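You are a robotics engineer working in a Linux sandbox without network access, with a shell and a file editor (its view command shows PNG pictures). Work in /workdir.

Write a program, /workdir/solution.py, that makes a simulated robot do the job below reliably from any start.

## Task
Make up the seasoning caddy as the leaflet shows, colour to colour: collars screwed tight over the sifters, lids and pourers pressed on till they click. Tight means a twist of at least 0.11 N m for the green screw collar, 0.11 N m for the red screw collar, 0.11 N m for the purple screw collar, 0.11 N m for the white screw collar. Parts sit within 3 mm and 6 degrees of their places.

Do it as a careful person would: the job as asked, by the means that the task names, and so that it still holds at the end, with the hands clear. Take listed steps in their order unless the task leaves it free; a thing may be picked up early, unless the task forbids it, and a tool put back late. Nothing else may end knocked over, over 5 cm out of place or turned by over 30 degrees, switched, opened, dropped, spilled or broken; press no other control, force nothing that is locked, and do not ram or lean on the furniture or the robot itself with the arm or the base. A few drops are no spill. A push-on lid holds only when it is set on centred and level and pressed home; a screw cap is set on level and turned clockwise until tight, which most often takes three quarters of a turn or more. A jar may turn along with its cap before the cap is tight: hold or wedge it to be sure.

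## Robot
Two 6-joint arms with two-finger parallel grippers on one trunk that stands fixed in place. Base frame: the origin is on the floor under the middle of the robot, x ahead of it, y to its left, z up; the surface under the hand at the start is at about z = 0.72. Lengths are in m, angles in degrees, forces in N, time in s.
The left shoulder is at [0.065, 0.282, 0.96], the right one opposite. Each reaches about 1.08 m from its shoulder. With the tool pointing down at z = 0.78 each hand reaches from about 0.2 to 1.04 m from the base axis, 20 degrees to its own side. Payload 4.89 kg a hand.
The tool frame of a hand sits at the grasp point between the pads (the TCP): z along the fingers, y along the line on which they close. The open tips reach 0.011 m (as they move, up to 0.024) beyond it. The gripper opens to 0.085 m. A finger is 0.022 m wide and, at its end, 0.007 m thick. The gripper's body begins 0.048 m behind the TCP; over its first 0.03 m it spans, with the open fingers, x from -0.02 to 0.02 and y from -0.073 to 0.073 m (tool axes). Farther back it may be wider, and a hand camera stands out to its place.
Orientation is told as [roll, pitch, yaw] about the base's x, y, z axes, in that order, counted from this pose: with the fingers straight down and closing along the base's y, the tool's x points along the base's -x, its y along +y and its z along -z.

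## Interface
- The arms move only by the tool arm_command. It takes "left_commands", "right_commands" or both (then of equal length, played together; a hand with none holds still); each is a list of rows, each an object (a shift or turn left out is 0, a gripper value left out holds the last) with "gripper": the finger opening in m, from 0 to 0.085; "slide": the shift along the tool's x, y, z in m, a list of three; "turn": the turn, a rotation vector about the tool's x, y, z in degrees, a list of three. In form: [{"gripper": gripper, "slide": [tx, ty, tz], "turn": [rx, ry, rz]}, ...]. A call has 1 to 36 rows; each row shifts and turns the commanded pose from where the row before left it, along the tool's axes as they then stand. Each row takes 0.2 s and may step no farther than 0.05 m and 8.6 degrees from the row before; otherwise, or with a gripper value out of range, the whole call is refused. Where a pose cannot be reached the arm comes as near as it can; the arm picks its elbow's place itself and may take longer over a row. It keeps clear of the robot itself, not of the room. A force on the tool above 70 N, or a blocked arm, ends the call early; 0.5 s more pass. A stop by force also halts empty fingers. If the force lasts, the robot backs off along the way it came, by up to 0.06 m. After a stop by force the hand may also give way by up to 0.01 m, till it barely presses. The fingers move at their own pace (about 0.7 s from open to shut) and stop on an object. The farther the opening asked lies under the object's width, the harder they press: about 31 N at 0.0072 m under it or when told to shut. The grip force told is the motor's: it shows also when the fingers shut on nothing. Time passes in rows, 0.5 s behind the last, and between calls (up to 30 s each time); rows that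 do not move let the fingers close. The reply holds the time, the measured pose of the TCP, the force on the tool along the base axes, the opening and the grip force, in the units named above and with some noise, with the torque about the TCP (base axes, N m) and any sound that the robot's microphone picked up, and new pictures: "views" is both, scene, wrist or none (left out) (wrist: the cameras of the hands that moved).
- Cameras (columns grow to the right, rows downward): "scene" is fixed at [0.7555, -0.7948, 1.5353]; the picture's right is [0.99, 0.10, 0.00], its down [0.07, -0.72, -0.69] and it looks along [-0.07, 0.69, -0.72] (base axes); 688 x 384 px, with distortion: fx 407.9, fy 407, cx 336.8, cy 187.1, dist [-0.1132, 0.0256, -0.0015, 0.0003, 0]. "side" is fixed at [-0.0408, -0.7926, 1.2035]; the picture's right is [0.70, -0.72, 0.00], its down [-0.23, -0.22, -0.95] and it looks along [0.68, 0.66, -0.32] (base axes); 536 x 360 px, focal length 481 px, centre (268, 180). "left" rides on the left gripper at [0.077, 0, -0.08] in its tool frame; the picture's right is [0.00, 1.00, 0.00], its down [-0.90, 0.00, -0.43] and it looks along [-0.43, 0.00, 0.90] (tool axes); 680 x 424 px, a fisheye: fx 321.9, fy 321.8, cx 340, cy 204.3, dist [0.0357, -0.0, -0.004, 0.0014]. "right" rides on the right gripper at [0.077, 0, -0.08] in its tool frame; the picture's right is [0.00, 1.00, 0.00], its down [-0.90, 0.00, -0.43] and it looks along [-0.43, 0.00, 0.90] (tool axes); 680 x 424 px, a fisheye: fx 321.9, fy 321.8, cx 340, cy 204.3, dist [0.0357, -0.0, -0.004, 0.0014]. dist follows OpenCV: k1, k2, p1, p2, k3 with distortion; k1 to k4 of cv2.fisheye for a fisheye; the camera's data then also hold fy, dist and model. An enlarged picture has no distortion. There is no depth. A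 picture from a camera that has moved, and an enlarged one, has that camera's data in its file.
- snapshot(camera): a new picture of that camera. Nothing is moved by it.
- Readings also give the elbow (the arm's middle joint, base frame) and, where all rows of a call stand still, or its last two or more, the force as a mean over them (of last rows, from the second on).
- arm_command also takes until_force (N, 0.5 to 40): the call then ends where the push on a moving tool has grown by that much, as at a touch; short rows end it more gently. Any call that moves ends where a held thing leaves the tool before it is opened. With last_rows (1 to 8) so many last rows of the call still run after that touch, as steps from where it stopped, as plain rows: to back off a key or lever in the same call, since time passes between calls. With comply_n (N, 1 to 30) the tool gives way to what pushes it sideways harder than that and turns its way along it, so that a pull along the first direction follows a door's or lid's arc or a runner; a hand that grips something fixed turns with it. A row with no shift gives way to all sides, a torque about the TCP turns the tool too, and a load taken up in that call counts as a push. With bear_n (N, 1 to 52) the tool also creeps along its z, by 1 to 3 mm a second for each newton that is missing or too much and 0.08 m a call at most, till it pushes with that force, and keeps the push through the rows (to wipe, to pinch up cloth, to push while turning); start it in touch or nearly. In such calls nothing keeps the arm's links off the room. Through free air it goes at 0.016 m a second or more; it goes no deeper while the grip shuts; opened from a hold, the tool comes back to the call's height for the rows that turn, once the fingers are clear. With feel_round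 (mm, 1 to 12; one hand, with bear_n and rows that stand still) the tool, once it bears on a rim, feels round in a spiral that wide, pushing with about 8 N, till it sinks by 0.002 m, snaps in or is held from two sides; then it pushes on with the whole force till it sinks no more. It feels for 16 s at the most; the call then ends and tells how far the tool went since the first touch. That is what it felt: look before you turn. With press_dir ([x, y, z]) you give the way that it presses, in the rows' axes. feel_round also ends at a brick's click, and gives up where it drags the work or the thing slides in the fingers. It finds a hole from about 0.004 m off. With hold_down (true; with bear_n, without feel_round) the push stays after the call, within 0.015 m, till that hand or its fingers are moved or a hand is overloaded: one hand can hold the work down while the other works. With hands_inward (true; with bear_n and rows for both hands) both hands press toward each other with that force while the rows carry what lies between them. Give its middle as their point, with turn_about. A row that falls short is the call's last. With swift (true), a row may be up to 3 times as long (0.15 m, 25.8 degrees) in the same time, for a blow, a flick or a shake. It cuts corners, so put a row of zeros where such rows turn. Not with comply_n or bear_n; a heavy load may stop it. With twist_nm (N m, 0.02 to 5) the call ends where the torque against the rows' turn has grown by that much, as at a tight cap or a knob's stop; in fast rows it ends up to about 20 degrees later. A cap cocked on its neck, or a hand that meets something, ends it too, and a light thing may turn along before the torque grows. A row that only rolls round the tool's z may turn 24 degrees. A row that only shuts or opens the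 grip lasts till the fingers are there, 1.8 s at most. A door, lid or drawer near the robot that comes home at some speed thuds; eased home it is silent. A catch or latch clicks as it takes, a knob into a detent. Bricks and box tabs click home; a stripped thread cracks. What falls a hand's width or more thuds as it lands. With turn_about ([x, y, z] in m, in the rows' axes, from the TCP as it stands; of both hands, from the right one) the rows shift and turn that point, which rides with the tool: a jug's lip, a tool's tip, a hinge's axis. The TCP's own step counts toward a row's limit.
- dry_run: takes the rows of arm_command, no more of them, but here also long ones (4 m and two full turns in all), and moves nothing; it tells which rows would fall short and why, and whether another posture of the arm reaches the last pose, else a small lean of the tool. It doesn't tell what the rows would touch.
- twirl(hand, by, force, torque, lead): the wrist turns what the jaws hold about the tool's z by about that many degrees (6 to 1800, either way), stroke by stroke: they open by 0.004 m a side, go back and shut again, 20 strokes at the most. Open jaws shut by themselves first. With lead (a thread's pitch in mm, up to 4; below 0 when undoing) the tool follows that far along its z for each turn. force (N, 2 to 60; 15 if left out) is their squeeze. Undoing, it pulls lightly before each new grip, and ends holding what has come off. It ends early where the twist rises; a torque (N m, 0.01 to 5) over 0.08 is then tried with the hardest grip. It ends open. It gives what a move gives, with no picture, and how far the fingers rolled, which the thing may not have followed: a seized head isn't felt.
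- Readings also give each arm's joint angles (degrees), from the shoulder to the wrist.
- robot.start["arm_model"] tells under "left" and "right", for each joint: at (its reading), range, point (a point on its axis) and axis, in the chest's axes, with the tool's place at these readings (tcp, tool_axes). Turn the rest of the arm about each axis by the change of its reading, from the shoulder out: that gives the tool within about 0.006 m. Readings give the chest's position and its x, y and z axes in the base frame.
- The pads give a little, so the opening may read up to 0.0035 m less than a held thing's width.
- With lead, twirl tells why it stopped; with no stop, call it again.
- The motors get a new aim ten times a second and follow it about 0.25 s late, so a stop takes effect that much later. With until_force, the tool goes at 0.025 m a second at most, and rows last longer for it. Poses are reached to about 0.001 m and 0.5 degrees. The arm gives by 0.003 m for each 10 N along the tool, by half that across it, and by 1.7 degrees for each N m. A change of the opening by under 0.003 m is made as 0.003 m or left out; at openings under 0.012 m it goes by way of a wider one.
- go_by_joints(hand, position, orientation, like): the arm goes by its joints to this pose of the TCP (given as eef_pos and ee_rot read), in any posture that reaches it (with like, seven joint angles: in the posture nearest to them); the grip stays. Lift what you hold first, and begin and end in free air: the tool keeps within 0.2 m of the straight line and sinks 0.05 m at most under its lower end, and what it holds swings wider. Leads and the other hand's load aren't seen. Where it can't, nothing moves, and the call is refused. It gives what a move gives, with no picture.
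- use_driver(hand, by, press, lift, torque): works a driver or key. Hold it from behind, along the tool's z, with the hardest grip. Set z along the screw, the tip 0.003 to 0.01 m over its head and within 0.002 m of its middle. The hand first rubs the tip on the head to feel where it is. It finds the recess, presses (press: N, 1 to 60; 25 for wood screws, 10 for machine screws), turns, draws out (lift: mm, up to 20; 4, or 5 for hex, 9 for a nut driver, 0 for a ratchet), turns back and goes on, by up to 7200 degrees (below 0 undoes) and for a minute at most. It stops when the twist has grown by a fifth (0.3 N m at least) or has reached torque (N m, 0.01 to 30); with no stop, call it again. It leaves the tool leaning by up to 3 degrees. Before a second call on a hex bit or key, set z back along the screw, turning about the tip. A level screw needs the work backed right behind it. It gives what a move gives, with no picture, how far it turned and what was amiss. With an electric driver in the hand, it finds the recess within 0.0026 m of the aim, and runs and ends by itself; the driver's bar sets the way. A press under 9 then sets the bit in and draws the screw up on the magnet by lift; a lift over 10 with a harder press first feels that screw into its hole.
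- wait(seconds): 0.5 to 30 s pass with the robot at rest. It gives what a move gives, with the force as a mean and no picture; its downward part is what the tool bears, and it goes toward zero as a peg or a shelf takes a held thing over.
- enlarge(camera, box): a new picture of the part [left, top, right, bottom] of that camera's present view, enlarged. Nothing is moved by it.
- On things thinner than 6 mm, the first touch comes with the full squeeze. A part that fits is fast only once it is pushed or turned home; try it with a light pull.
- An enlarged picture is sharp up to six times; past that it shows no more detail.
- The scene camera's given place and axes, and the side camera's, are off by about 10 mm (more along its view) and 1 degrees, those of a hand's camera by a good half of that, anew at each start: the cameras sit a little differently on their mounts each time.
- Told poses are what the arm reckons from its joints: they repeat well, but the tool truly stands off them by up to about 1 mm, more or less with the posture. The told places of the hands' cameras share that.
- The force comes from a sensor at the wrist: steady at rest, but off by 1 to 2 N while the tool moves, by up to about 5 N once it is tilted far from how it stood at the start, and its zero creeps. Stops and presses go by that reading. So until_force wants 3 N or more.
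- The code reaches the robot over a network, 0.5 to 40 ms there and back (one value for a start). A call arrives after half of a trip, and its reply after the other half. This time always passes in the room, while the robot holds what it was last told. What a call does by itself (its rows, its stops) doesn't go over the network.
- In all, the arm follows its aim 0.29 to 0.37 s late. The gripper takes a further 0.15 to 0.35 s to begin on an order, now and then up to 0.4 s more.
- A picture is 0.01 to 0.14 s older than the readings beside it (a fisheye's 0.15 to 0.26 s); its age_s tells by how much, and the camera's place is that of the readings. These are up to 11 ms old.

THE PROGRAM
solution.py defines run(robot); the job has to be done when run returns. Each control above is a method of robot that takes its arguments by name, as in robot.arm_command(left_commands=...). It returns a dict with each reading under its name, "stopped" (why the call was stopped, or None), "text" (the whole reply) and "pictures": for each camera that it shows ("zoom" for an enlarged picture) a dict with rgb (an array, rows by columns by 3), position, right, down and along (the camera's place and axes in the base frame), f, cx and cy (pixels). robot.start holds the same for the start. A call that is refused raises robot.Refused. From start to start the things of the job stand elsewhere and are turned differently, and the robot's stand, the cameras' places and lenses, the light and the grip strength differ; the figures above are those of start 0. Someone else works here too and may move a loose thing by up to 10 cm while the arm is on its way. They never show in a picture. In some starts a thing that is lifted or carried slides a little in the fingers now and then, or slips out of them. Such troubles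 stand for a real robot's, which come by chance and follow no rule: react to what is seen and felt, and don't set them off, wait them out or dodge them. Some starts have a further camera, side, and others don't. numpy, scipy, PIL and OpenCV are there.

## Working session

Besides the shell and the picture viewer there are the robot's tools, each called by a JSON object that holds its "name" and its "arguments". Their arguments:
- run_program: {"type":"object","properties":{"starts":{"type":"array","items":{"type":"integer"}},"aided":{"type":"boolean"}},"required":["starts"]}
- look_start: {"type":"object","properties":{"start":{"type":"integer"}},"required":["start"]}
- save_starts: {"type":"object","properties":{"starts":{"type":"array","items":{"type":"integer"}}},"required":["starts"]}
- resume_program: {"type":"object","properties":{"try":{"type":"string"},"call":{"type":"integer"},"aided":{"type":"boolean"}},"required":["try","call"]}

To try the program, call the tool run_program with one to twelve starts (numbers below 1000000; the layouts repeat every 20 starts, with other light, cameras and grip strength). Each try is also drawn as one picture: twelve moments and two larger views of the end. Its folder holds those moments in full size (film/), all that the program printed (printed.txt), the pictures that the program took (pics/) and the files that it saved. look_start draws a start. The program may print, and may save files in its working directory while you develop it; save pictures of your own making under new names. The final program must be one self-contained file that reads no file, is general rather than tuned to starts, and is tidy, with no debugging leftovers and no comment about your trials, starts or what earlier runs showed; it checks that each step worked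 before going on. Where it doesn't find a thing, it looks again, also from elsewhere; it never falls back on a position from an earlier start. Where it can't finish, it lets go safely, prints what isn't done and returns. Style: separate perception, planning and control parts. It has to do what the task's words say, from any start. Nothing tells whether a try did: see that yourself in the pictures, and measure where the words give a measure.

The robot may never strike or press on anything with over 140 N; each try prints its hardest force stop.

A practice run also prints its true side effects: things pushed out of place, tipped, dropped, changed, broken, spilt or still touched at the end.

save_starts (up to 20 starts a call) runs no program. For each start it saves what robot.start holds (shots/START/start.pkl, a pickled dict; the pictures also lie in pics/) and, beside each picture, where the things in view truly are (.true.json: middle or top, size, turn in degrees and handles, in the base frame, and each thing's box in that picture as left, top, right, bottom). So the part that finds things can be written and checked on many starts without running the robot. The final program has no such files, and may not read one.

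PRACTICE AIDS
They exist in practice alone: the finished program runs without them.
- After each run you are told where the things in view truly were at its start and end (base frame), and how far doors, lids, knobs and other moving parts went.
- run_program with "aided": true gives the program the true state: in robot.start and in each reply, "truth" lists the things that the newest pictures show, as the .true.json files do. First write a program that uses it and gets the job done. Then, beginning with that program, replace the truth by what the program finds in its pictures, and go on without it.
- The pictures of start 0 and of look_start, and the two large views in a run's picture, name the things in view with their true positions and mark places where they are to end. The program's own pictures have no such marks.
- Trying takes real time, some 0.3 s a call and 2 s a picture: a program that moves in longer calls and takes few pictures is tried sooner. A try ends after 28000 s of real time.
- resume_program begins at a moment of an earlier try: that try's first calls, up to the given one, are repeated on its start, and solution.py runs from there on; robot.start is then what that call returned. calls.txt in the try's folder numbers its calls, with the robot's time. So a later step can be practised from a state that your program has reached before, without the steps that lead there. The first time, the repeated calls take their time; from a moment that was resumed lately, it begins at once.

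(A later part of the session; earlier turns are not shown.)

View /workdir/v/a.png

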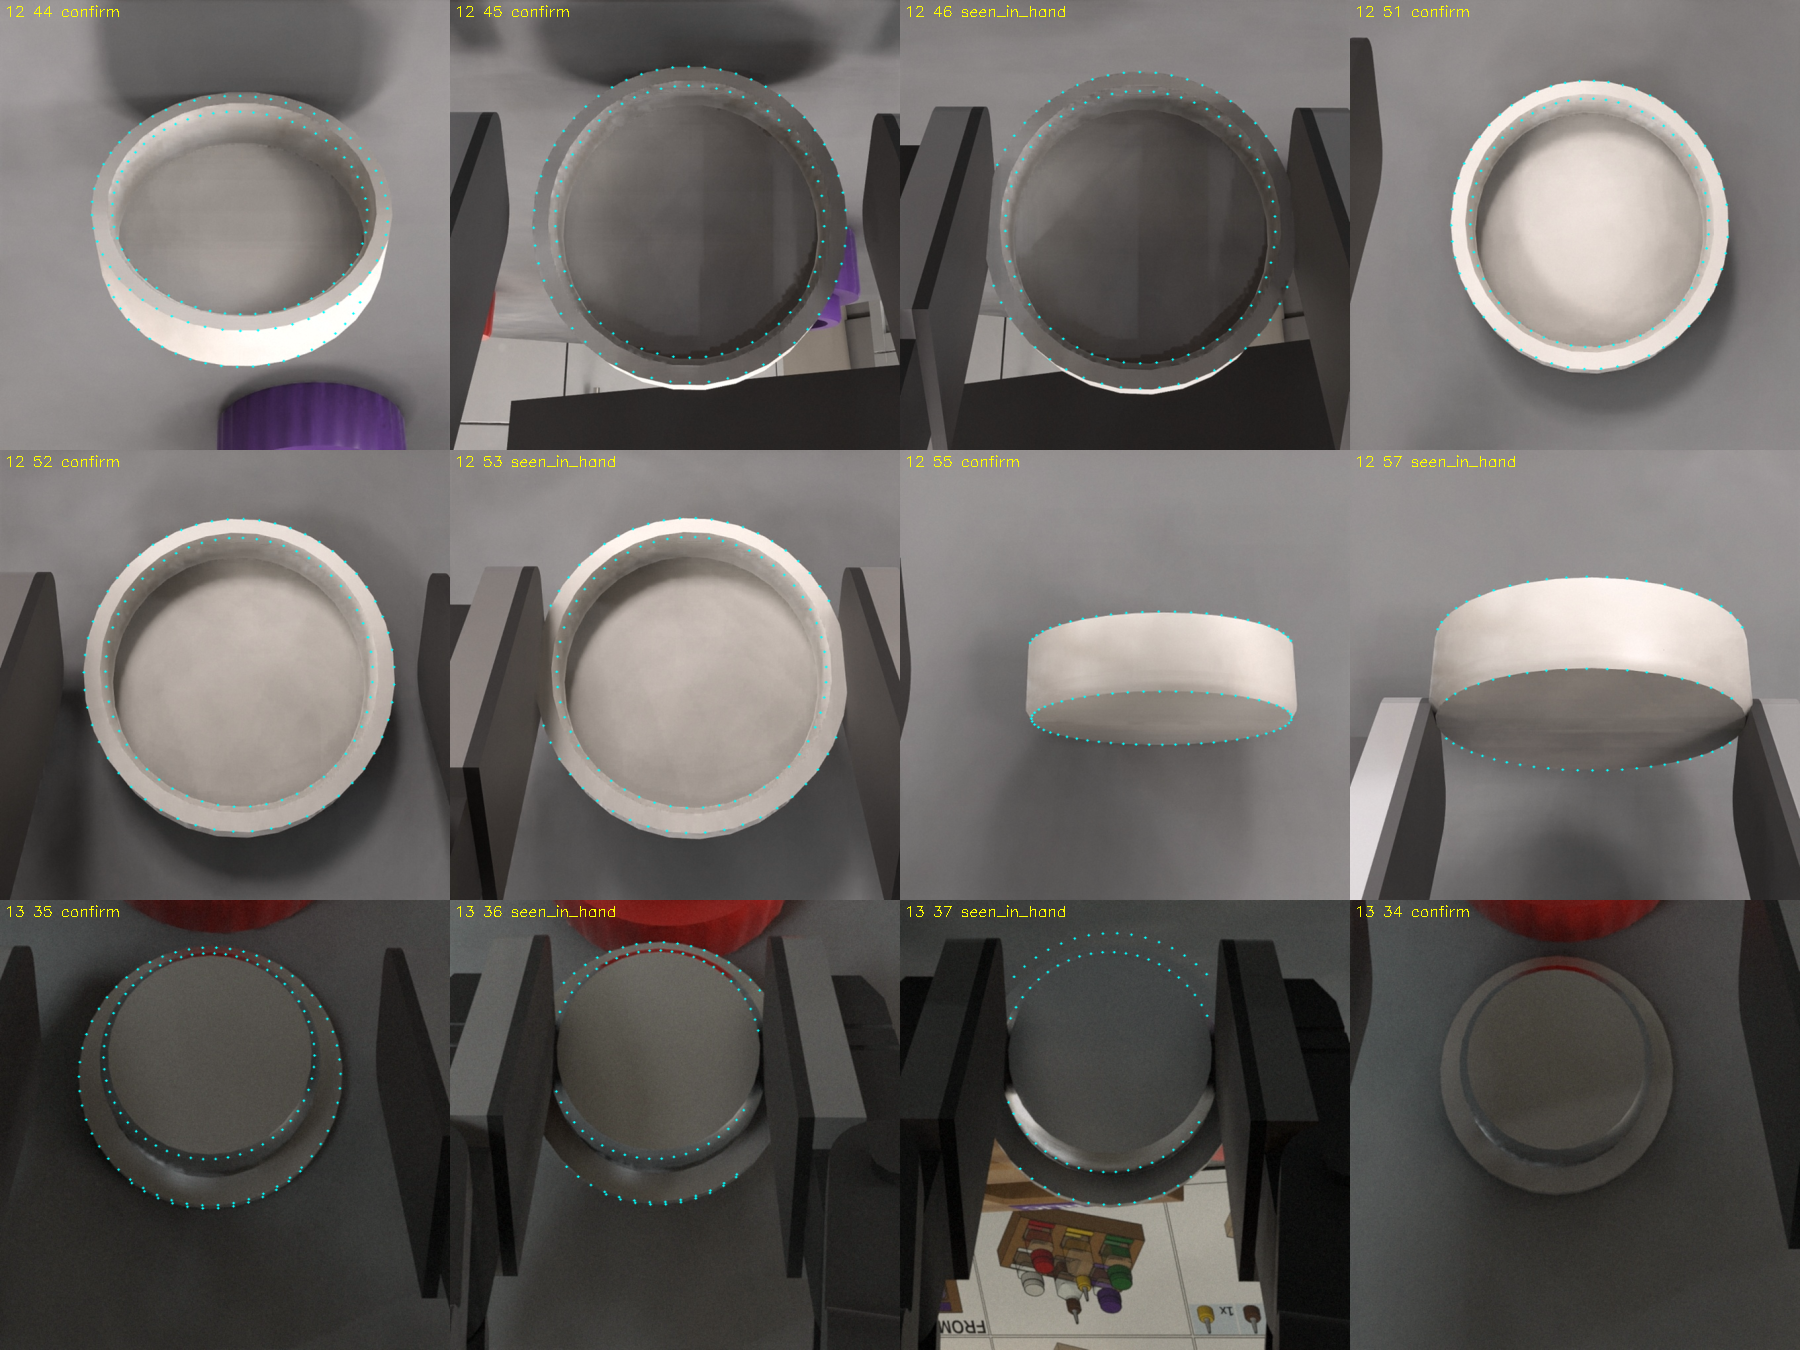

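```bash
cd /workdir && wc -l src/*.py && cat src/00_head.py src/10_things.py
```

```text
    16 src/00_head.py
   240 src/10_things.py
   225 src/20_views.py
   148 src/30_caddy.py
   315 src/40_detect.py
   395 src/50_plan.py
   185 src/60_arm.py
    60 src/65_cell.py
   191 src/70_look.py
    82 src/75_handle.py
   178 src/80_seat.py
    98 src/90_job.py
  2133 total
"""Makes up the seasoning caddy in the leaflet's order.

Jars go into their pockets, then come sifters, screw collars and lids, then the cruets and their pourers.
The file has five parts: what the things look like, perception, planning, control, and the job itself.
Lengths are in metres and angles in radians unless a name or a robot call says otherwise.
"""
import copy
import itertools
import re
from dataclasses import dataclass, field

import cv2
import numpy as np
from scipy.optimize import least_squares, linear_sum_assignment
from scipy.spatial.transform import Rotation

# ======================================================================================================================
# The things
# ======================================================================================================================

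TABLE = 0.72
UP = np.array([0.0, 0.0, 1.0])
WORK_AREA = (0.18, -0.70, 1.02, 0.42)  # least x, least y, greatest x, greatest y

CADDY_HALF = (0.131, 0.089)
CADDY_HEIGHT = 0.038
POCKET_PITCH = (0.082, 0.041)
POCKET_HALF = 0.0253
POCKET_FLOOR = 0.010
TAG_ROW = 0.0785
TAG_HALF = (0.028, 0.007)
POCKETS = {"purple": (-1, 1), "brown": (0, 1), "white": (1, 1), "green": (-1, -1), "yellow": (0, -1), "red": (1, -1)}

LEAFLET_HALF_WIDTH = 0.21
LEAFLET_HEIGHT = 0.27
LEAFLET_LEAN = np.radians(30)
LEAFLET_DEPTH = 0.19  # from its lower edge to the wall that it stands against

SHAKER_COLOURS = ("white", "purple", "red", "green")
CRUET_COLOURS = ("brown", "yellow")
PAINT = {"white": (225, 225, 222), "purple": (105, 58, 150), "red": (200, 48, 42), "green": (60, 130, 54),
         "yellow": (226, 192, 45), "brown": (135, 84, 50), "oak": (180, 125, 75), "grey": (130, 130, 130)}

THREAD_PITCH = 0.003
THREAD_TRAVEL = 0.006  # from where a collar first rests on its jar to where it is tight
STEPS = ("jar", "sifter", "collar", "lid", "cruet", "pourer")
BASE_OF = {"sifter": "jar", "collar": "sifter", "lid": "collar", "pourer": "cruet"}
SEAT_HEIGHTS = {"sifter": 0.078, "collar": -0.002, "lid": 0.016, "pourer": 0.112}  # of its foot over its base's foot


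@dataclass(frozen=True)
class Shape:
    """A kind of part as it stands upright, measured from the middle of its foot.

    A contour is (square or not, height, half width, where it shows). TOP and FOOT edges show on the side toward the
    camera, and all round from above or from below; UPPER and UNDER ones only from above or from below; an OUTLINE
    only against the background. The hull is made of rings given by the first three of these.
    """
    height: float
    radius: float
    contours: tuple
    hull: tuple
    colours: tuple
    attitudes: tuple  # in which it can rest on the table; the first is how it is laid out

    @property
    def square(self):
        return self.hull[0][0]


TOP, FOOT, UPPER, UNDER, OUTLINE = range(5)
UPRIGHT, LYING, OVERTURNED = range(3)
POURER_CAP = 0.0204
SIFTER_PLUG = 0.0143
GLASS_CORNER = 0.0075
LABELS = {"jar": (0.035, 0.055), "cruet": (0.038, 0.058)}
SHAPES = {
    "jar": Shape(0.086, 0.024,
                 ((False, 0.086, 0.0159, TOP), (False, 0.086, 0.0189, TOP), (True, 0.0618, 0.0217, TOP),
                  (True, 0.0561, 0.024, FOOT), (True, 0.034, 0.024, FOOT), (True, 0.0015, 0.024, FOOT)),
                 ((True, 0, 0.024), (True, 0.033, 0.024), (True, 0.066, 0.024), (False, 0.086, 0.0195)),
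                 SHAKER_COLOURS, (UPRIGHT,)),
    "cruet": Shape(0.126, 0.024,
                   ((False, 0.126, 0.0075, TOP), (False, 0.1254, 0.0102, TOP), (False, 0.1118, 0.0135, TOP),
                    (True, 0.0795, 0.0217, TOP), (True, 0.0596, 0.024, FOOT), (True, 0.0375, 0.024, FOOT),
                    (True, 0.0012, 0.024, FOOT)),
                   ((True, 0, 0.024), (True, 0.045, 0.024), (True, 0.089, 0.024), (False, 0.126, 0.011)),
                   CRUET_COLOURS, (UPRIGHT,)),
    "sifter": Shape(0.011, 0.019,
                    ((False, 0.0105, 0.01865, TOP), (False, 0.008, 0.01865, UNDER), (False, 0.0, SIFTER_PLUG, UNDER)),
                    ((False, 0, 0.0148), (False, 0.008, 0.0194), (False, 0.011, 0.0194)),
                    ("grey",), (UPRIGHT, OVERTURNED)),
    "collar": Shape(0.022, 0.0235,
                    ((False, 0.022, 0.0145, UPPER), (False, 0.022, 0.01735, UPPER), (False, 0.0159, 0.02295, TOP),
                     (False, 0.0, 0.0232, FOOT), (False, 0.0, 0.0205, UNDER)),
                    ((False, 0, 0.024), (False, 0.016, 0.024), (False, 0.022, 0.0185)),
                    SHAKER_COLOURS, (UPRIGHT, LYING, OVERTURNED)),
    "lid": Shape(0.011, 0.0215,
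                 ((False, 0.0109, 0.02055, TOP), (False, -0.0004, 0.0214, FOOT), (False, 0.0, 0.0185, UNDER)),
                 ((False, 0, 0.022), (False, 0.011, 0.022)),
                 SHAKER_COLOURS, (UPRIGHT, LYING, OVERTURNED)),
    "pourer": Shape(0.0485, 0.014,
                    ((False, 0.0485, 0.0015, TOP), (False, 0.0485, 0.0024, OUTLINE), (False, POURER_CAP, 0.006, FOOT),
                     (False, POURER_CAP, 0.012, TOP), (False, 0.0177, 0.0141, OUTLINE), (False, 0.0002, 0.0141, FOOT)),
                    ((False, 0, 0.0145), (False, POURER_CAP, 0.0145), (False, 0.0485, 0.003)),
                    CRUET_COLOURS, (LYING, UPRIGHT)),
}
PAINTED_RINGS = {  # (height, radius) of circles on which a part shows its colour: upright, and overturned
    "sifter": (((0.011, 0.0155), (0.011, 0.0165)), ((0, 0.005), (0, 0.01))),
    "collar": (((0.022, 0.016), (0.016, 0.021)), ((0, 0.022),)),
    "lid": (((0.011, 0.004), (0.011, 0.0115), (0.011, 0.017)), ((0, 0.02), (0.008, 0.004))),
}


def unit(v):
    return v / np.linalg.norm(v, axis=-1, keepdims=True)


def turn(axis, angle):
    """The rotation matrix about an axis, given by its letter or as a unit vector."""
    axis = np.eye(3)["xyz".index(axis)] if isinstance(axis, str) else axis
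    return Rotation.from_rotvec(axis * angle).as_matrix()


def level_gap(a, b):
    """The distance between two points as seen from above."""
    return np.hypot(a[0] - b[0], a[1] - b[1])


def wrap(angle, period=2 * np.pi):
    return (angle + period / 2) % period - period / 2


@dataclass
class Pose:
    p: np.ndarray
    R: np.ndarray = field(default_factory=lambda: np.eye(3))

    @staticmethod
    def flat(x, y, z=TABLE, yaw=0.0):
        return Pose(np.array([x, y, z], float), turn("z", yaw))

    @property
    def yaw(self):
        return np.arctan2(-self.R[0, 1], self.R[1, 1])

    def __matmul__(self, other):
        return Pose(self.p + self.R @ other.p, self.R @ other.R)

    def inverse(self):
        return Pose(-self.R.T @ self.p, self.R.T)

    def to_world(self, points):
        return np.asarray(points) @ self.R.T + self.p

    def to_local(self, points):
        return (np.asarray(points) - self.p) @ self.R

    def shifted(self, shift):
        return Pose(self.p + shift, self.R)

    def nudged(self, step):
        """Shifted by step[:3] and turned by step[3:], both along its own axes."""
        return self @ Pose(np.asarray(step[:3], float), Rotation.from_rotvec(step[3:6]).as_matrix())


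@dataclass(eq=False)
class Thing:
    kind: str
    colour: str
    pose: Pose
    score: float = 0.0

    @property
    def shape(self):
        return SHAPES[self.kind]

    @property
    def attitude(self):
        return round(np.arccos(np.clip(self.pose.R[2, 2], -1, 1)) / (np.pi / 2))

    @property
    def heading(self):
        """The way in which the top of a lying part points."""
        return np.arctan2(self.pose.R[1, 2], self.pose.R[0, 2])

    @property
    def length(self):
        """From its foot to its top, not counting a spout."""
        return POURER_CAP if self.kind == "pourer" else self.shape.height

    @property
    def middle(self):
        return self.pose.to_world(UP * self.length / 2)

    def outline(self):
        """Points all round the part, in rings from its foot to its top."""
        angles = np.radians(np.arange(22.5 / 2, 360, 22.5))
        circle = np.stack([np.cos(angles), np.sin(angles), 0 * angles], 1)
        square = np.array([(x, y, 0) for x in (-1, -0.5, 0, 0.5, 1) for y in (-1, -0.5, 0, 0.5, 1) if 1 in (abs(x), abs(y))])
        return self.pose.to_world(np.concatenate([(square if is_square else circle) * half + UP * height
                                                  for is_square, height, half in self.shape.hull]))

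    def at(self, pose):
        return Thing(self.kind, self.colour, pose, self.score)

    def resting(self, spot, R):
        """This part as it would rest on the table with its middle over the spot, turned to R."""
        turned = self.at(Pose(np.zeros(3), R))
        reach = (self.length / 2, self.shape.radius, self.length / 2)[turned.attitude]
        return self.at(Pose(np.append(spot, TABLE + reach) - turned.middle, R))

    def settled(self):
        """The rotation nearest to its own in which the part can rest."""
        axis = self.pose.R[:, 2]
        level = (UP, turn("z", self.heading)[:, 0], -UP)[self.attitude]
        return Rotation.from_quat([*np.cross(axis, level), 1 + axis @ level]).as_matrix() @ self.pose.R

    def __str__(self):
        return self.kind if self.kind == "sifter" else f"{self.colour} {self.kind}"


def on_table(kind, attitude, spot, yaw, score):
    """A part of no colour as yet, resting with its middle over the spot."""
    R = turn("z", yaw) @ turn("y", attitude * np.pi / 2)
    return Thing(kind, "", Pose(np.zeros(3), R), score).resting(spot, R)


def pocket_pose(caddy, colour):
    column, row = POCKETS[colour]
    return caddy @ Pose(np.array([column * POCKET_PITCH[0], row * POCKET_PITCH[1], POCKET_FLOOR]))


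CAMERA_IN_TOOL = Pose(np.array([0.077, 0.0, -0.08]), turn("y", np.radians(-25.5)) @ turn("z", np.pi / 2))
PALM = np.array([(-0.02, -0.04, -0.06), (0.02, 0.04, -0.048)])


def hand_boxes(opening):
    """The hand as boxes (low corner, high corner) in the tool frame; the first four are the fingers."""
    half = opening / 2
    tip = fingertip(opening)
    right = [((-0.011, half, tip - 0.032), (0.011, half + 0.009, tip)),
             ((-0.014, half - 0.004, tip - 0.052), (0.014, half + 0.024, tip - 0.032)),
             ((-0.020, 0.0, -0.095), (0.020, max(half + 0.032, 0.066), tip - 0.048))]
    boxes = []
    for low, high in right:
        boxes += [(low, high), ((low[0], -high[1], low[2]), (high[0], -low[1], high[2]))]
    boxes += [((-0.056, -0.040, -0.21), (0.040, 0.040, -0.075)), ((0.040, -0.016, -0.125), (0.102, 0.016, -0.075))]
    return np.array(boxes)


def fingertip(opening):
    """How far the fingertips reach beyond the TCP: their linkage carries them forward as they close."""
    return np.sqrt(0.0575 ** 2 - (opening / 2 - 0.0057) ** 2) - 0.033
```

```bash
cd /workdir && cat src/20_views.py src/30_caddy.py
```

```text
# ======================================================================================================================
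# Perception: pictures and edge fitting
# ======================================================================================================================

class View:
    """An enlarged picture of a hand's camera, with the camera's pose and a mask of what the fingers hide."""

    def __init__(self, picture, hand, tool, opening):
        self.hand, self.tool, self.opening = hand, tool, opening
        self.rgb = picture["rgb"]
        self.focus, self.centre = picture["f"], np.array([picture["cx"], picture["cy"]])
        self.camera = self.told = tool @ CAMERA_IN_TOOL
        self.smooth = cv2.GaussianBlur(self.rgb.astype(np.float32), (0, 0), 1.2)
        self.clear = self.finger_mask(0.010)

    def mounted(self, error):
        """This view with its camera moved on its mount by a shift and a turn along the tool's axes."""
        view = copy.copy(self)
        R = self.tool.R
        view.camera = Pose(self.told.p + R @ error[:3], Rotation.from_rotvec(R @ error[3:]).as_matrix() @ self.told.R)
        return view

    def calibrated(self, error):
        view = self.mounted(error)
        view.clear = view.finger_mask(0.0008)
        return view

    def finger_mask(self, margin):
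        mask = np.ones(self.rgb.shape[:2], np.uint8)
        for low, high in [*hand_boxes(self.opening)[:4], PALM]:
            self.blank(mask, self.tool.to_world(list(itertools.product(*zip(low - margin, high + margin)))))
        mask[:3] = mask[-3:] = mask[:, :3] = mask[:, -3:] = 0
        return mask

    def blank(self, mask, points):
        cv2.fillConvexPoly(mask, cv2.convexHull(self.project(points).clip(-2e4, 2e4).astype(np.int32)), 0)

    def without(self, things):
        """This view with whatever these things hide masked out."""
        view = copy.copy(self)
        view.clear = self.clear.copy()
        for thing in things:
            self.blank(view.clear, thing.outline())
        return view

    def project(self, points):
        local = self.camera.to_local(points)
        return self.focus * local[..., :2] / np.maximum(local[..., 2:], 1e-3) + self.centre

    def rays(self, pixels):
        slope = (np.asarray(pixels) - self.centre) / self.focus
        return unit(np.concatenate([slope, np.ones_like(slope[..., :1])], -1) @ self.camera.R.T)

    def colours(self, pixels):
        return cv2.remap(self.smooth, pixels.astype(np.float32), None, cv2.INTER_LINEAR, None, cv2.BORDER_REPLICATE)

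    def sees(self, pixels):
        return cv2.remap(self.clear, pixels.astype(np.float32), None, cv2.INTER_NEAREST) > 0

    def pixels_per_metre(self, point):
        return self.focus / self.camera.to_local(point)[2]


@dataclass
class Edges:
    """Points on the edges of a model, their directions, and how much each one counts."""
    points: np.ndarray
    tangents: np.ndarray
    weights: np.ndarray

    @staticmethod
    def joined(parts):
        return Edges(*(np.concatenate([getattr(part, name) for part in parts])
                       for name in ("points", "tangents", "weights")))

    def placed(self, pose):
        return Edges(pose.to_world(self.points), self.tangents @ pose.R.T, self.weights)


def line_edges(start, end, count):
    start, end = np.asarray(start, float), np.asarray(end, float)
    return Edges(np.linspace(start, end, count), np.tile(unit(end - start), (count, 1)), np.ones(count))


def rectangle_edges(middle, half_x, half_y, corner, count):
    sides = []
    for sign in (-1, 1):
        sides.append(line_edges((corner - half_x, sign * half_y, 0), (half_x - corner, sign * half_y, 0), count))
        sides.append(line_edges((sign * half_x, corner - half_y, 0), (sign * half_x, half_y - corner, 0), count))
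    return Edges.joined(sides).placed(Pose(np.asarray(middle, float)))


def contour_edges(square, height, half):
    if square:
        return rectangle_edges(UP * height, half, half, 0.006, 14)
    angles = np.linspace(0, 2 * np.pi, 56, endpoint=False)
    outward = np.stack([np.cos(angles), np.sin(angles), 0 * angles], 1)
    return Edges(outward * half + UP * height, np.cross(UP, outward), np.ones(len(angles)))


def flank_edges(eye, low, high, low_radius, high_radius):
    """The two outlines of a cone about the z axis, as seen from the eye."""
    lines = []
    for sign in (-1, 1):
        spread = np.arccos(min(1.0, low_radius / np.hypot(eye[0], eye[1])))
        angle = np.arctan2(eye[1], eye[0]) + sign * spread
        outward = np.array([np.cos(angle), np.sin(angle), 0])
        lines.append(line_edges(outward * low_radius + UP * low, outward * high_radius + UP * high, 14))
    return Edges.joined(lines)


def label_flanks(eye, low, high):
    """The left and right outlines of a label that runs round a square bottle, as seen from the eye."""
    inset = SHAPES["jar"].radius + 0.0002 - GLASS_CORNER
    lines = []
    for corner in itertools.product((-inset, inset), (-inset, inset), (0,)):
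        both = flank_edges(eye - corner, low, high, GLASS_CORNER, GLASS_CORNER).placed(Pose(np.array(corner)))
        lines += [(both.points[0], both.points[13]), (both.points[14], both.points[27])]
    bearings = [wrap(np.arctan2(*(foot - eye)[1::-1]) - np.arctan2(-eye[1], -eye[0])) for foot, _ in lines]
    return Edges.joined([line_edges(*lines[pick(bearings)], 14) for pick in (np.argmin, np.argmax)])


def showing(where, facing, from_above):
    """Which points of a contour show, by how squarely the part's side faces the camera there."""
    if where == OUTLINE:
        return (facing < -0.08) & (facing > -0.7) if from_above else facing > 0.08
    return ((facing > 0.08) & (where in (TOP, FOOT))) | (from_above == (where in (TOP, UPPER)))


def part_edges(kind, pose, view, above=-1.0):
    """The edges of a part that a view can show; contours lower than `above` are taken as hidden."""
    eye = pose.to_local(view.camera.p)
    parts = []
    for square, height, half, where in SHAPES[kind].contours:
        if height < above:
            continue
        edges = contour_edges(square, height, half)
        outward = np.cross(edges.tangents, UP)
        outward *= np.sign((outward * edges.points).sum(1))[:, None]
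        edges.weights = 1.0 * showing(where, (unit(eye - edges.points) * outward).sum(1), eye[2] > height)
        if half < 0.007:
            edges.weights *= np.sqrt(half / 0.014) * (eye[2] > 0.06) * (half * view.pixels_per_metre(pose.p) > 5)
        parts.append(edges)
    if kind in LABELS and above < LABELS[kind][0]:
        parts.append(label_flanks(eye, *LABELS[kind]))
        parts[-1].weights *= np.hypot(*eye[:2]) > 0.05
    if kind == "pourer":
        parts += [flank_edges(eye, 0.002, 0.016, 0.0141, 0.0141), flank_edges(eye, 0.032, 0.047, 0.0038, 0.0025)]
    return Edges.joined(parts).placed(pose)


def caddy_edges():
    tags = [rectangle_edges((column * POCKET_PITCH[0], row * TAG_ROW, CADDY_HEIGHT + 0.0004), *TAG_HALF, 0.002, 9)
            for column, row in POCKETS.values()]
    return Edges.joined(tags + [rectangle_edges(UP * CADDY_HEIGHT, *CADDY_HALF, 0.004, 24)])


def nearest_edges(view, edges, reach):
    """Searches across each projected model edge. Returns the picture's edge points, their normals and weights."""
    pixels = view.project(edges.points)
    along = unit(view.project(edges.points + 1e-4 * edges.tangents) - pixels + 1e-9)
    across = along[:, ::-1] * (1, -1)
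    offsets = np.arange(-round(reach) - 2, round(reach) + 3.0)
    line = pixels[:, None] + offsets[:, None] * across[:, None]
    profile = sum(view.colours(line + step * along[:, None]) for step in (-2.5, 0, 2.5)) / 3
    slope = np.linalg.norm(profile[:, 2:] - profile[:, :-2], axis=2)
    before, here, after, offsets = slope[:, :-2], slope[:, 1:-1], slope[:, 2:], offsets[2:-2]
    peaks = here * (here >= before) * (here >= after)
    best = np.argmax(np.sqrt(peaks) * np.exp(-(offsets / reach) ** 2), axis=1)
    a, b, c, peak = (values[np.arange(len(best)), best] for values in (before, here, after, peaks))
    shift = offsets[best] + np.clip(0.5 * (a - c) / np.minimum(a - 2 * b + c, -1e-6), -0.5, 0.5)
    found = pixels + shift[:, None] * across
    counts = edges.weights * (view.sees(pixels[None]) & view.sees(found[None]))[0]
    return found, across, counts * peak ** 2 / (peak ** 2 + 16), counts


def align(scene, spreads, reaches):
    """Finds the parameters, near zero by their spreads, at which the model's edges lie on the pictures' edges.

    scene(parameters) gives pairs of a view and the edges in it. The reaches, in metres, narrow the search step by
    step. Also returns the share of the model's visible edges that the pictures bear out.
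    """
    spreads = np.asarray(spreads, float)
    free = np.flatnonzero(spreads)
    x = np.zeros(len(spreads))
    for reach in reaches:
        pairs = scene(x)
        scales = [view.pixels_per_metre(edges.points.mean(0)) for view, edges in pairs]
        spans = [float(np.clip(reach * scale, 2, 60)) for scale in scales]
        found, across, weights, counts = map(np.concatenate, zip(*(
            nearest_edges(view, edges, span) for (view, edges), span in zip(pairs, spans))))
        spans = np.repeat(spans, [len(edges.points) for _, edges in pairs])

        def gaps(parameters):
            pixels = np.concatenate([view.project(edges.points) for view, edges in scene(parameters)])
            return ((pixels - found) * across).sum(1) / (0.3 * spans)

        gap = gaps(x)
        slopes = np.stack([(gaps(x + 0.01 * step) - gap) / 0.01 for step in np.diag(spreads)[free]], 1)
        step = np.zeros(len(free))
        for _ in range(6):
            trust = weights / (1 + (gap + slopes @ step) ** 2)
            step = -np.linalg.solve(slopes.T @ (trust[:, None] * slopes) + np.eye(len(free)),
                                    slopes.T @ (trust * gap) + x[free] / spreads[free])
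        x[free] += step * spreads[free]
    borne_out = weights * (abs(gap + slopes @ step) < 1.5)
    return x, borne_out.sum() / max(counts.sum(), 30)


def best_alignment(scene, spreads, reaches, starts):
    """Like align, but where the fit is not good it begins again from these other parameters and keeps the best."""
    best = align(scene, spreads, reaches)
    for start in starts:
        if best[1] > 0.8:
            break
        x, quality = align(lambda x: scene(start + x), spreads, reaches)
        if quality > best[1] + 0.04:
            best = (start + x, quality)
    return best


def ring_of_starts(distance):
    return [distance * turn("z", angle)[:, 0] for angle in np.radians(np.arange(0, 360, 45))]


# ======================================================================================================================
# Perception: the table as seen from above
# ======================================================================================================================

class Plan:
    """A grid over a part of the table on which pictures are laid out; columns run along x and rows along y."""

    def __init__(self, area, step):
        self.origin, self.step = np.array(area[:2], float), step
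        xs, ys = (np.arange(area[i], area[i + 2], step, dtype=np.float32) for i in (0, 1))
        self.x, self.y = np.meshgrid(xs, ys)

    def layers(self, views, height):
        """For each view: the window of the grid that it covers, its picture there at this height, and where it holds."""
        for view in views:
            side = len(view.rgb)
            rays = view.rays(np.array([[0, 0], [side, 0], [0, side], [side, side]]))
            drop = view.camera.p[2] - TABLE - height
            corners = view.camera.p[:2] + rays[:, :2] * (drop / np.maximum(-rays[:, 2:], 0.2))
            low = np.maximum((corners.min(0) - self.origin) / self.step, 0).astype(int)
            high = np.minimum((corners.max(0) - self.origin) / self.step, self.x.shape[::-1]).astype(int)
            if (high - low).min() < 8:
                continue
            window = np.s_[low[1]:high[1], low[0]:high[0]]
            x, y = self.x[window], self.y[window]
            pixels = view.project(np.dstack([x, y, np.full_like(x, TABLE + height)]))
            steep = np.hypot(x - view.camera.p[0], y - view.camera.p[1]) < 1.15 * drop
            yield window, view.colours(pixels), view.sees(pixels) & steep

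    def mean(self, views, height, measure):
        """The mean over the views of measure(picture), and the number of views behind each cell."""
        total, count = None, np.zeros(self.x.shape, np.float32)
        for window, picture, valid in self.layers(views, height):
            values = measure(picture)
            if total is None:
                total = np.zeros(self.x.shape + values.shape[2:], np.float32)
            total[window] += values * valid[..., None]
            count[window] += valid
        return total / np.maximum(count, 1)[..., None], count

    def place(self, row, column):
        return float(self.x[row, column]), float(self.y[row, column])


def around(point, reach):
    return point[0] - reach, point[1] - reach, point[0] + reach, point[1] + reach


def tint(rgb):
    """Redness, yellowness and lightness on a log scale, so that the first two hardly change with the light."""
    red, green, blue = np.moveaxis(np.log(np.asarray(rgb, np.float32) + 12), -1, 0)
    return np.stack([red - green, (red + green) / 2 - blue, (red + green + blue) / 3], -1)


def table_tint(view):
    """The tint of the greyest half of a picture, which carries the camera's colour cast."""
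    tints = tint(view.smooth[::8, ::8]).reshape(-1, 3)
    chroma = np.hypot(tints[:, 0], tints[:, 1])
    return np.median(tints[chroma <= np.median(chroma)], axis=0)


def caddy_template(yaw, step):
    """The caddy's tints from above with a rim of table round it, and the mask of that patch."""
    grid = np.arange(-round(0.17 / step), round(0.17 / step) + 1) * step
    x, y, _ = np.moveaxis(np.dstack([*np.meshgrid(grid, grid), np.zeros((len(grid),) * 2)]) @ turn("z", yaw), -1, 0)
    picture = np.full(x.shape + (3,), PAINT["grey"], np.float32)
    picture[(abs(x) < CADDY_HALF[0]) & (abs(y) < CADDY_HALF[1])] = PAINT["oak"]
    for colour, (column, row) in POCKETS.items():
        aside = abs(x - column * POCKET_PITCH[0])
        picture[(aside < POCKET_HALF) & (abs(y - row * POCKET_PITCH[1]) < POCKET_HALF)] = 0.5 * np.array(PAINT[colour])
        picture[(aside < TAG_HALF[0]) & (abs(y - row * TAG_ROW) < TAG_HALF[1])] = PAINT[colour]
    mask = (abs(x) < CADDY_HALF[0] + 0.012) & (abs(y) < CADDY_HALF[1] + 0.012)
    tints = tint(picture)
    tints = (tints - tints[mask].mean(0)) * mask[..., None] * (1, 1, 0.5)
    return (tints / np.linalg.norm(tints)).astype(np.float32), mask.astype(np.float32)


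def match_caddy(views, area, yaws, step):
    """The caddy's rough pose by its colours, and the correlation of the match."""
    plan = Plan(area, step)
    tints, count = plan.mean(views, CADDY_HEIGHT, tint)
    tints = (tints - np.median(tints[count > 0], axis=0)) * (count > 0)[..., None] * np.float32((1, 1, 0.5))
    best = (-1.0, None)
    for yaw in yaws:
        template, mask = caddy_template(yaw, step)
        product = sum(cv2.filter2D(tints[..., c], -1, template[..., c], borderType=0) for c in range(3))
        sums = cv2.filter2D(tints, -1, mask, borderType=0)
        power = cv2.filter2D((tints ** 2).sum(2), -1, mask, borderType=0) - (sums ** 2).sum(2) / mask.sum()
        score = product / np.sqrt(np.maximum(power, 0.02 * mask.sum()))
        cell = np.unravel_index(score.argmax(), score.shape)
        if score[cell] > best[0]:
            best = (float(score[cell]), Pose.flat(*plan.place(*cell), yaw=yaw))
    return best[1], best[0]


def search_caddy(views):
    rough, _ = match_caddy(views, WORK_AREA, np.radians(np.arange(0, 360, 6)), 0.004)
    return match_caddy(views, around(rough.p, 0.19), rough.yaw + np.radians(np.arange(-5, 6)), 0.002)


def fit_caddy(views, guess):
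    """The caddy's exact pose from the edges of its top and its name tags."""
    edges = caddy_edges()
    step, quality = align(lambda x: [(view, edges.placed(guess.nudged(x))) for view in views],
                          (0.005, 0.005, 0, 0, 0, 0.03), (0.004, 0.003, 0.002, 0.001, 0.001))
    return guess.nudged(step), quality


MOUNT_SPREADS = np.array([0.02, 0.02, 0, 0, 0, 0.05, 0.008, 0.008, 0.008, 0.012, 0.012, 0.012])


def mounted_scene(views, caddy, x):
    """The caddy's edges, nudged by x[:6], in views whose camera is moved on its mount by x[6:]."""
    placed = caddy_edges().placed(caddy.nudged(x[:6]))
    return [(view.mounted(x[6:]), placed) for view in views]


def caddy_in_picture(view, caddy):
    """The caddy's edges, placed so that they fit one view however its camera may be off."""
    rough, _ = match_caddy([view], around(caddy.p, 0.19), caddy.yaw + np.radians(np.arange(-4, 5)), 0.002)
    toward_eye = rough.R.T @ unit(view.camera.p - rough.p)
    starts = [np.append(distance * toward_eye, np.zeros(3)) for distance in (0.008, -0.008, 0.016, -0.016, 0.024, -0.024)]
    edges = caddy_edges()
    x, _ = best_alignment(lambda x: [(view, edges.placed(rough.nudged(x)))], (0.005, 0.005, 0.008, 0.01, 0.01, 0.02),
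                          (0.004, 0.003, 0.003, 0.002, 0.002, 0.001, 0.001), starts)
    return edges.placed(rough.nudged(x))


def rough_mount(views, caddy):
    """Roughly how a hand's camera sits on its mount, and the caddy's pose, from views that each show all of it."""
    seen = [view.project(caddy_in_picture(view, caddy).points[::16]) for view in views]

    def misfit(scaled):
        pairs = mounted_scene(views, caddy, scaled * MOUNT_SPREADS)
        gaps = [view.project(placed.points[::16]) - pixels for (view, placed), pixels in zip(pairs, seen)]
        return np.concatenate([np.ravel(gaps) / 2, scaled])

    x = least_squares(misfit, np.zeros(len(MOUNT_SPREADS)), loss="soft_l1").x * MOUNT_SPREADS
    return x[6:], caddy.nudged(x[:6])


def exact_mount(views, error, caddy):
    """Refines a mount's error and the caddy's pose by the caddy's edges. Also returns the quality of the fit."""
    start = np.concatenate([np.zeros(6), error])
    x, quality = align(lambda x: mounted_scene(views, caddy, start + x), MOUNT_SPREADS, (0.003, 0.002, 0.0015, 0.0015))
    return error + x[6:], caddy.nudged(x[:6]), quality
```

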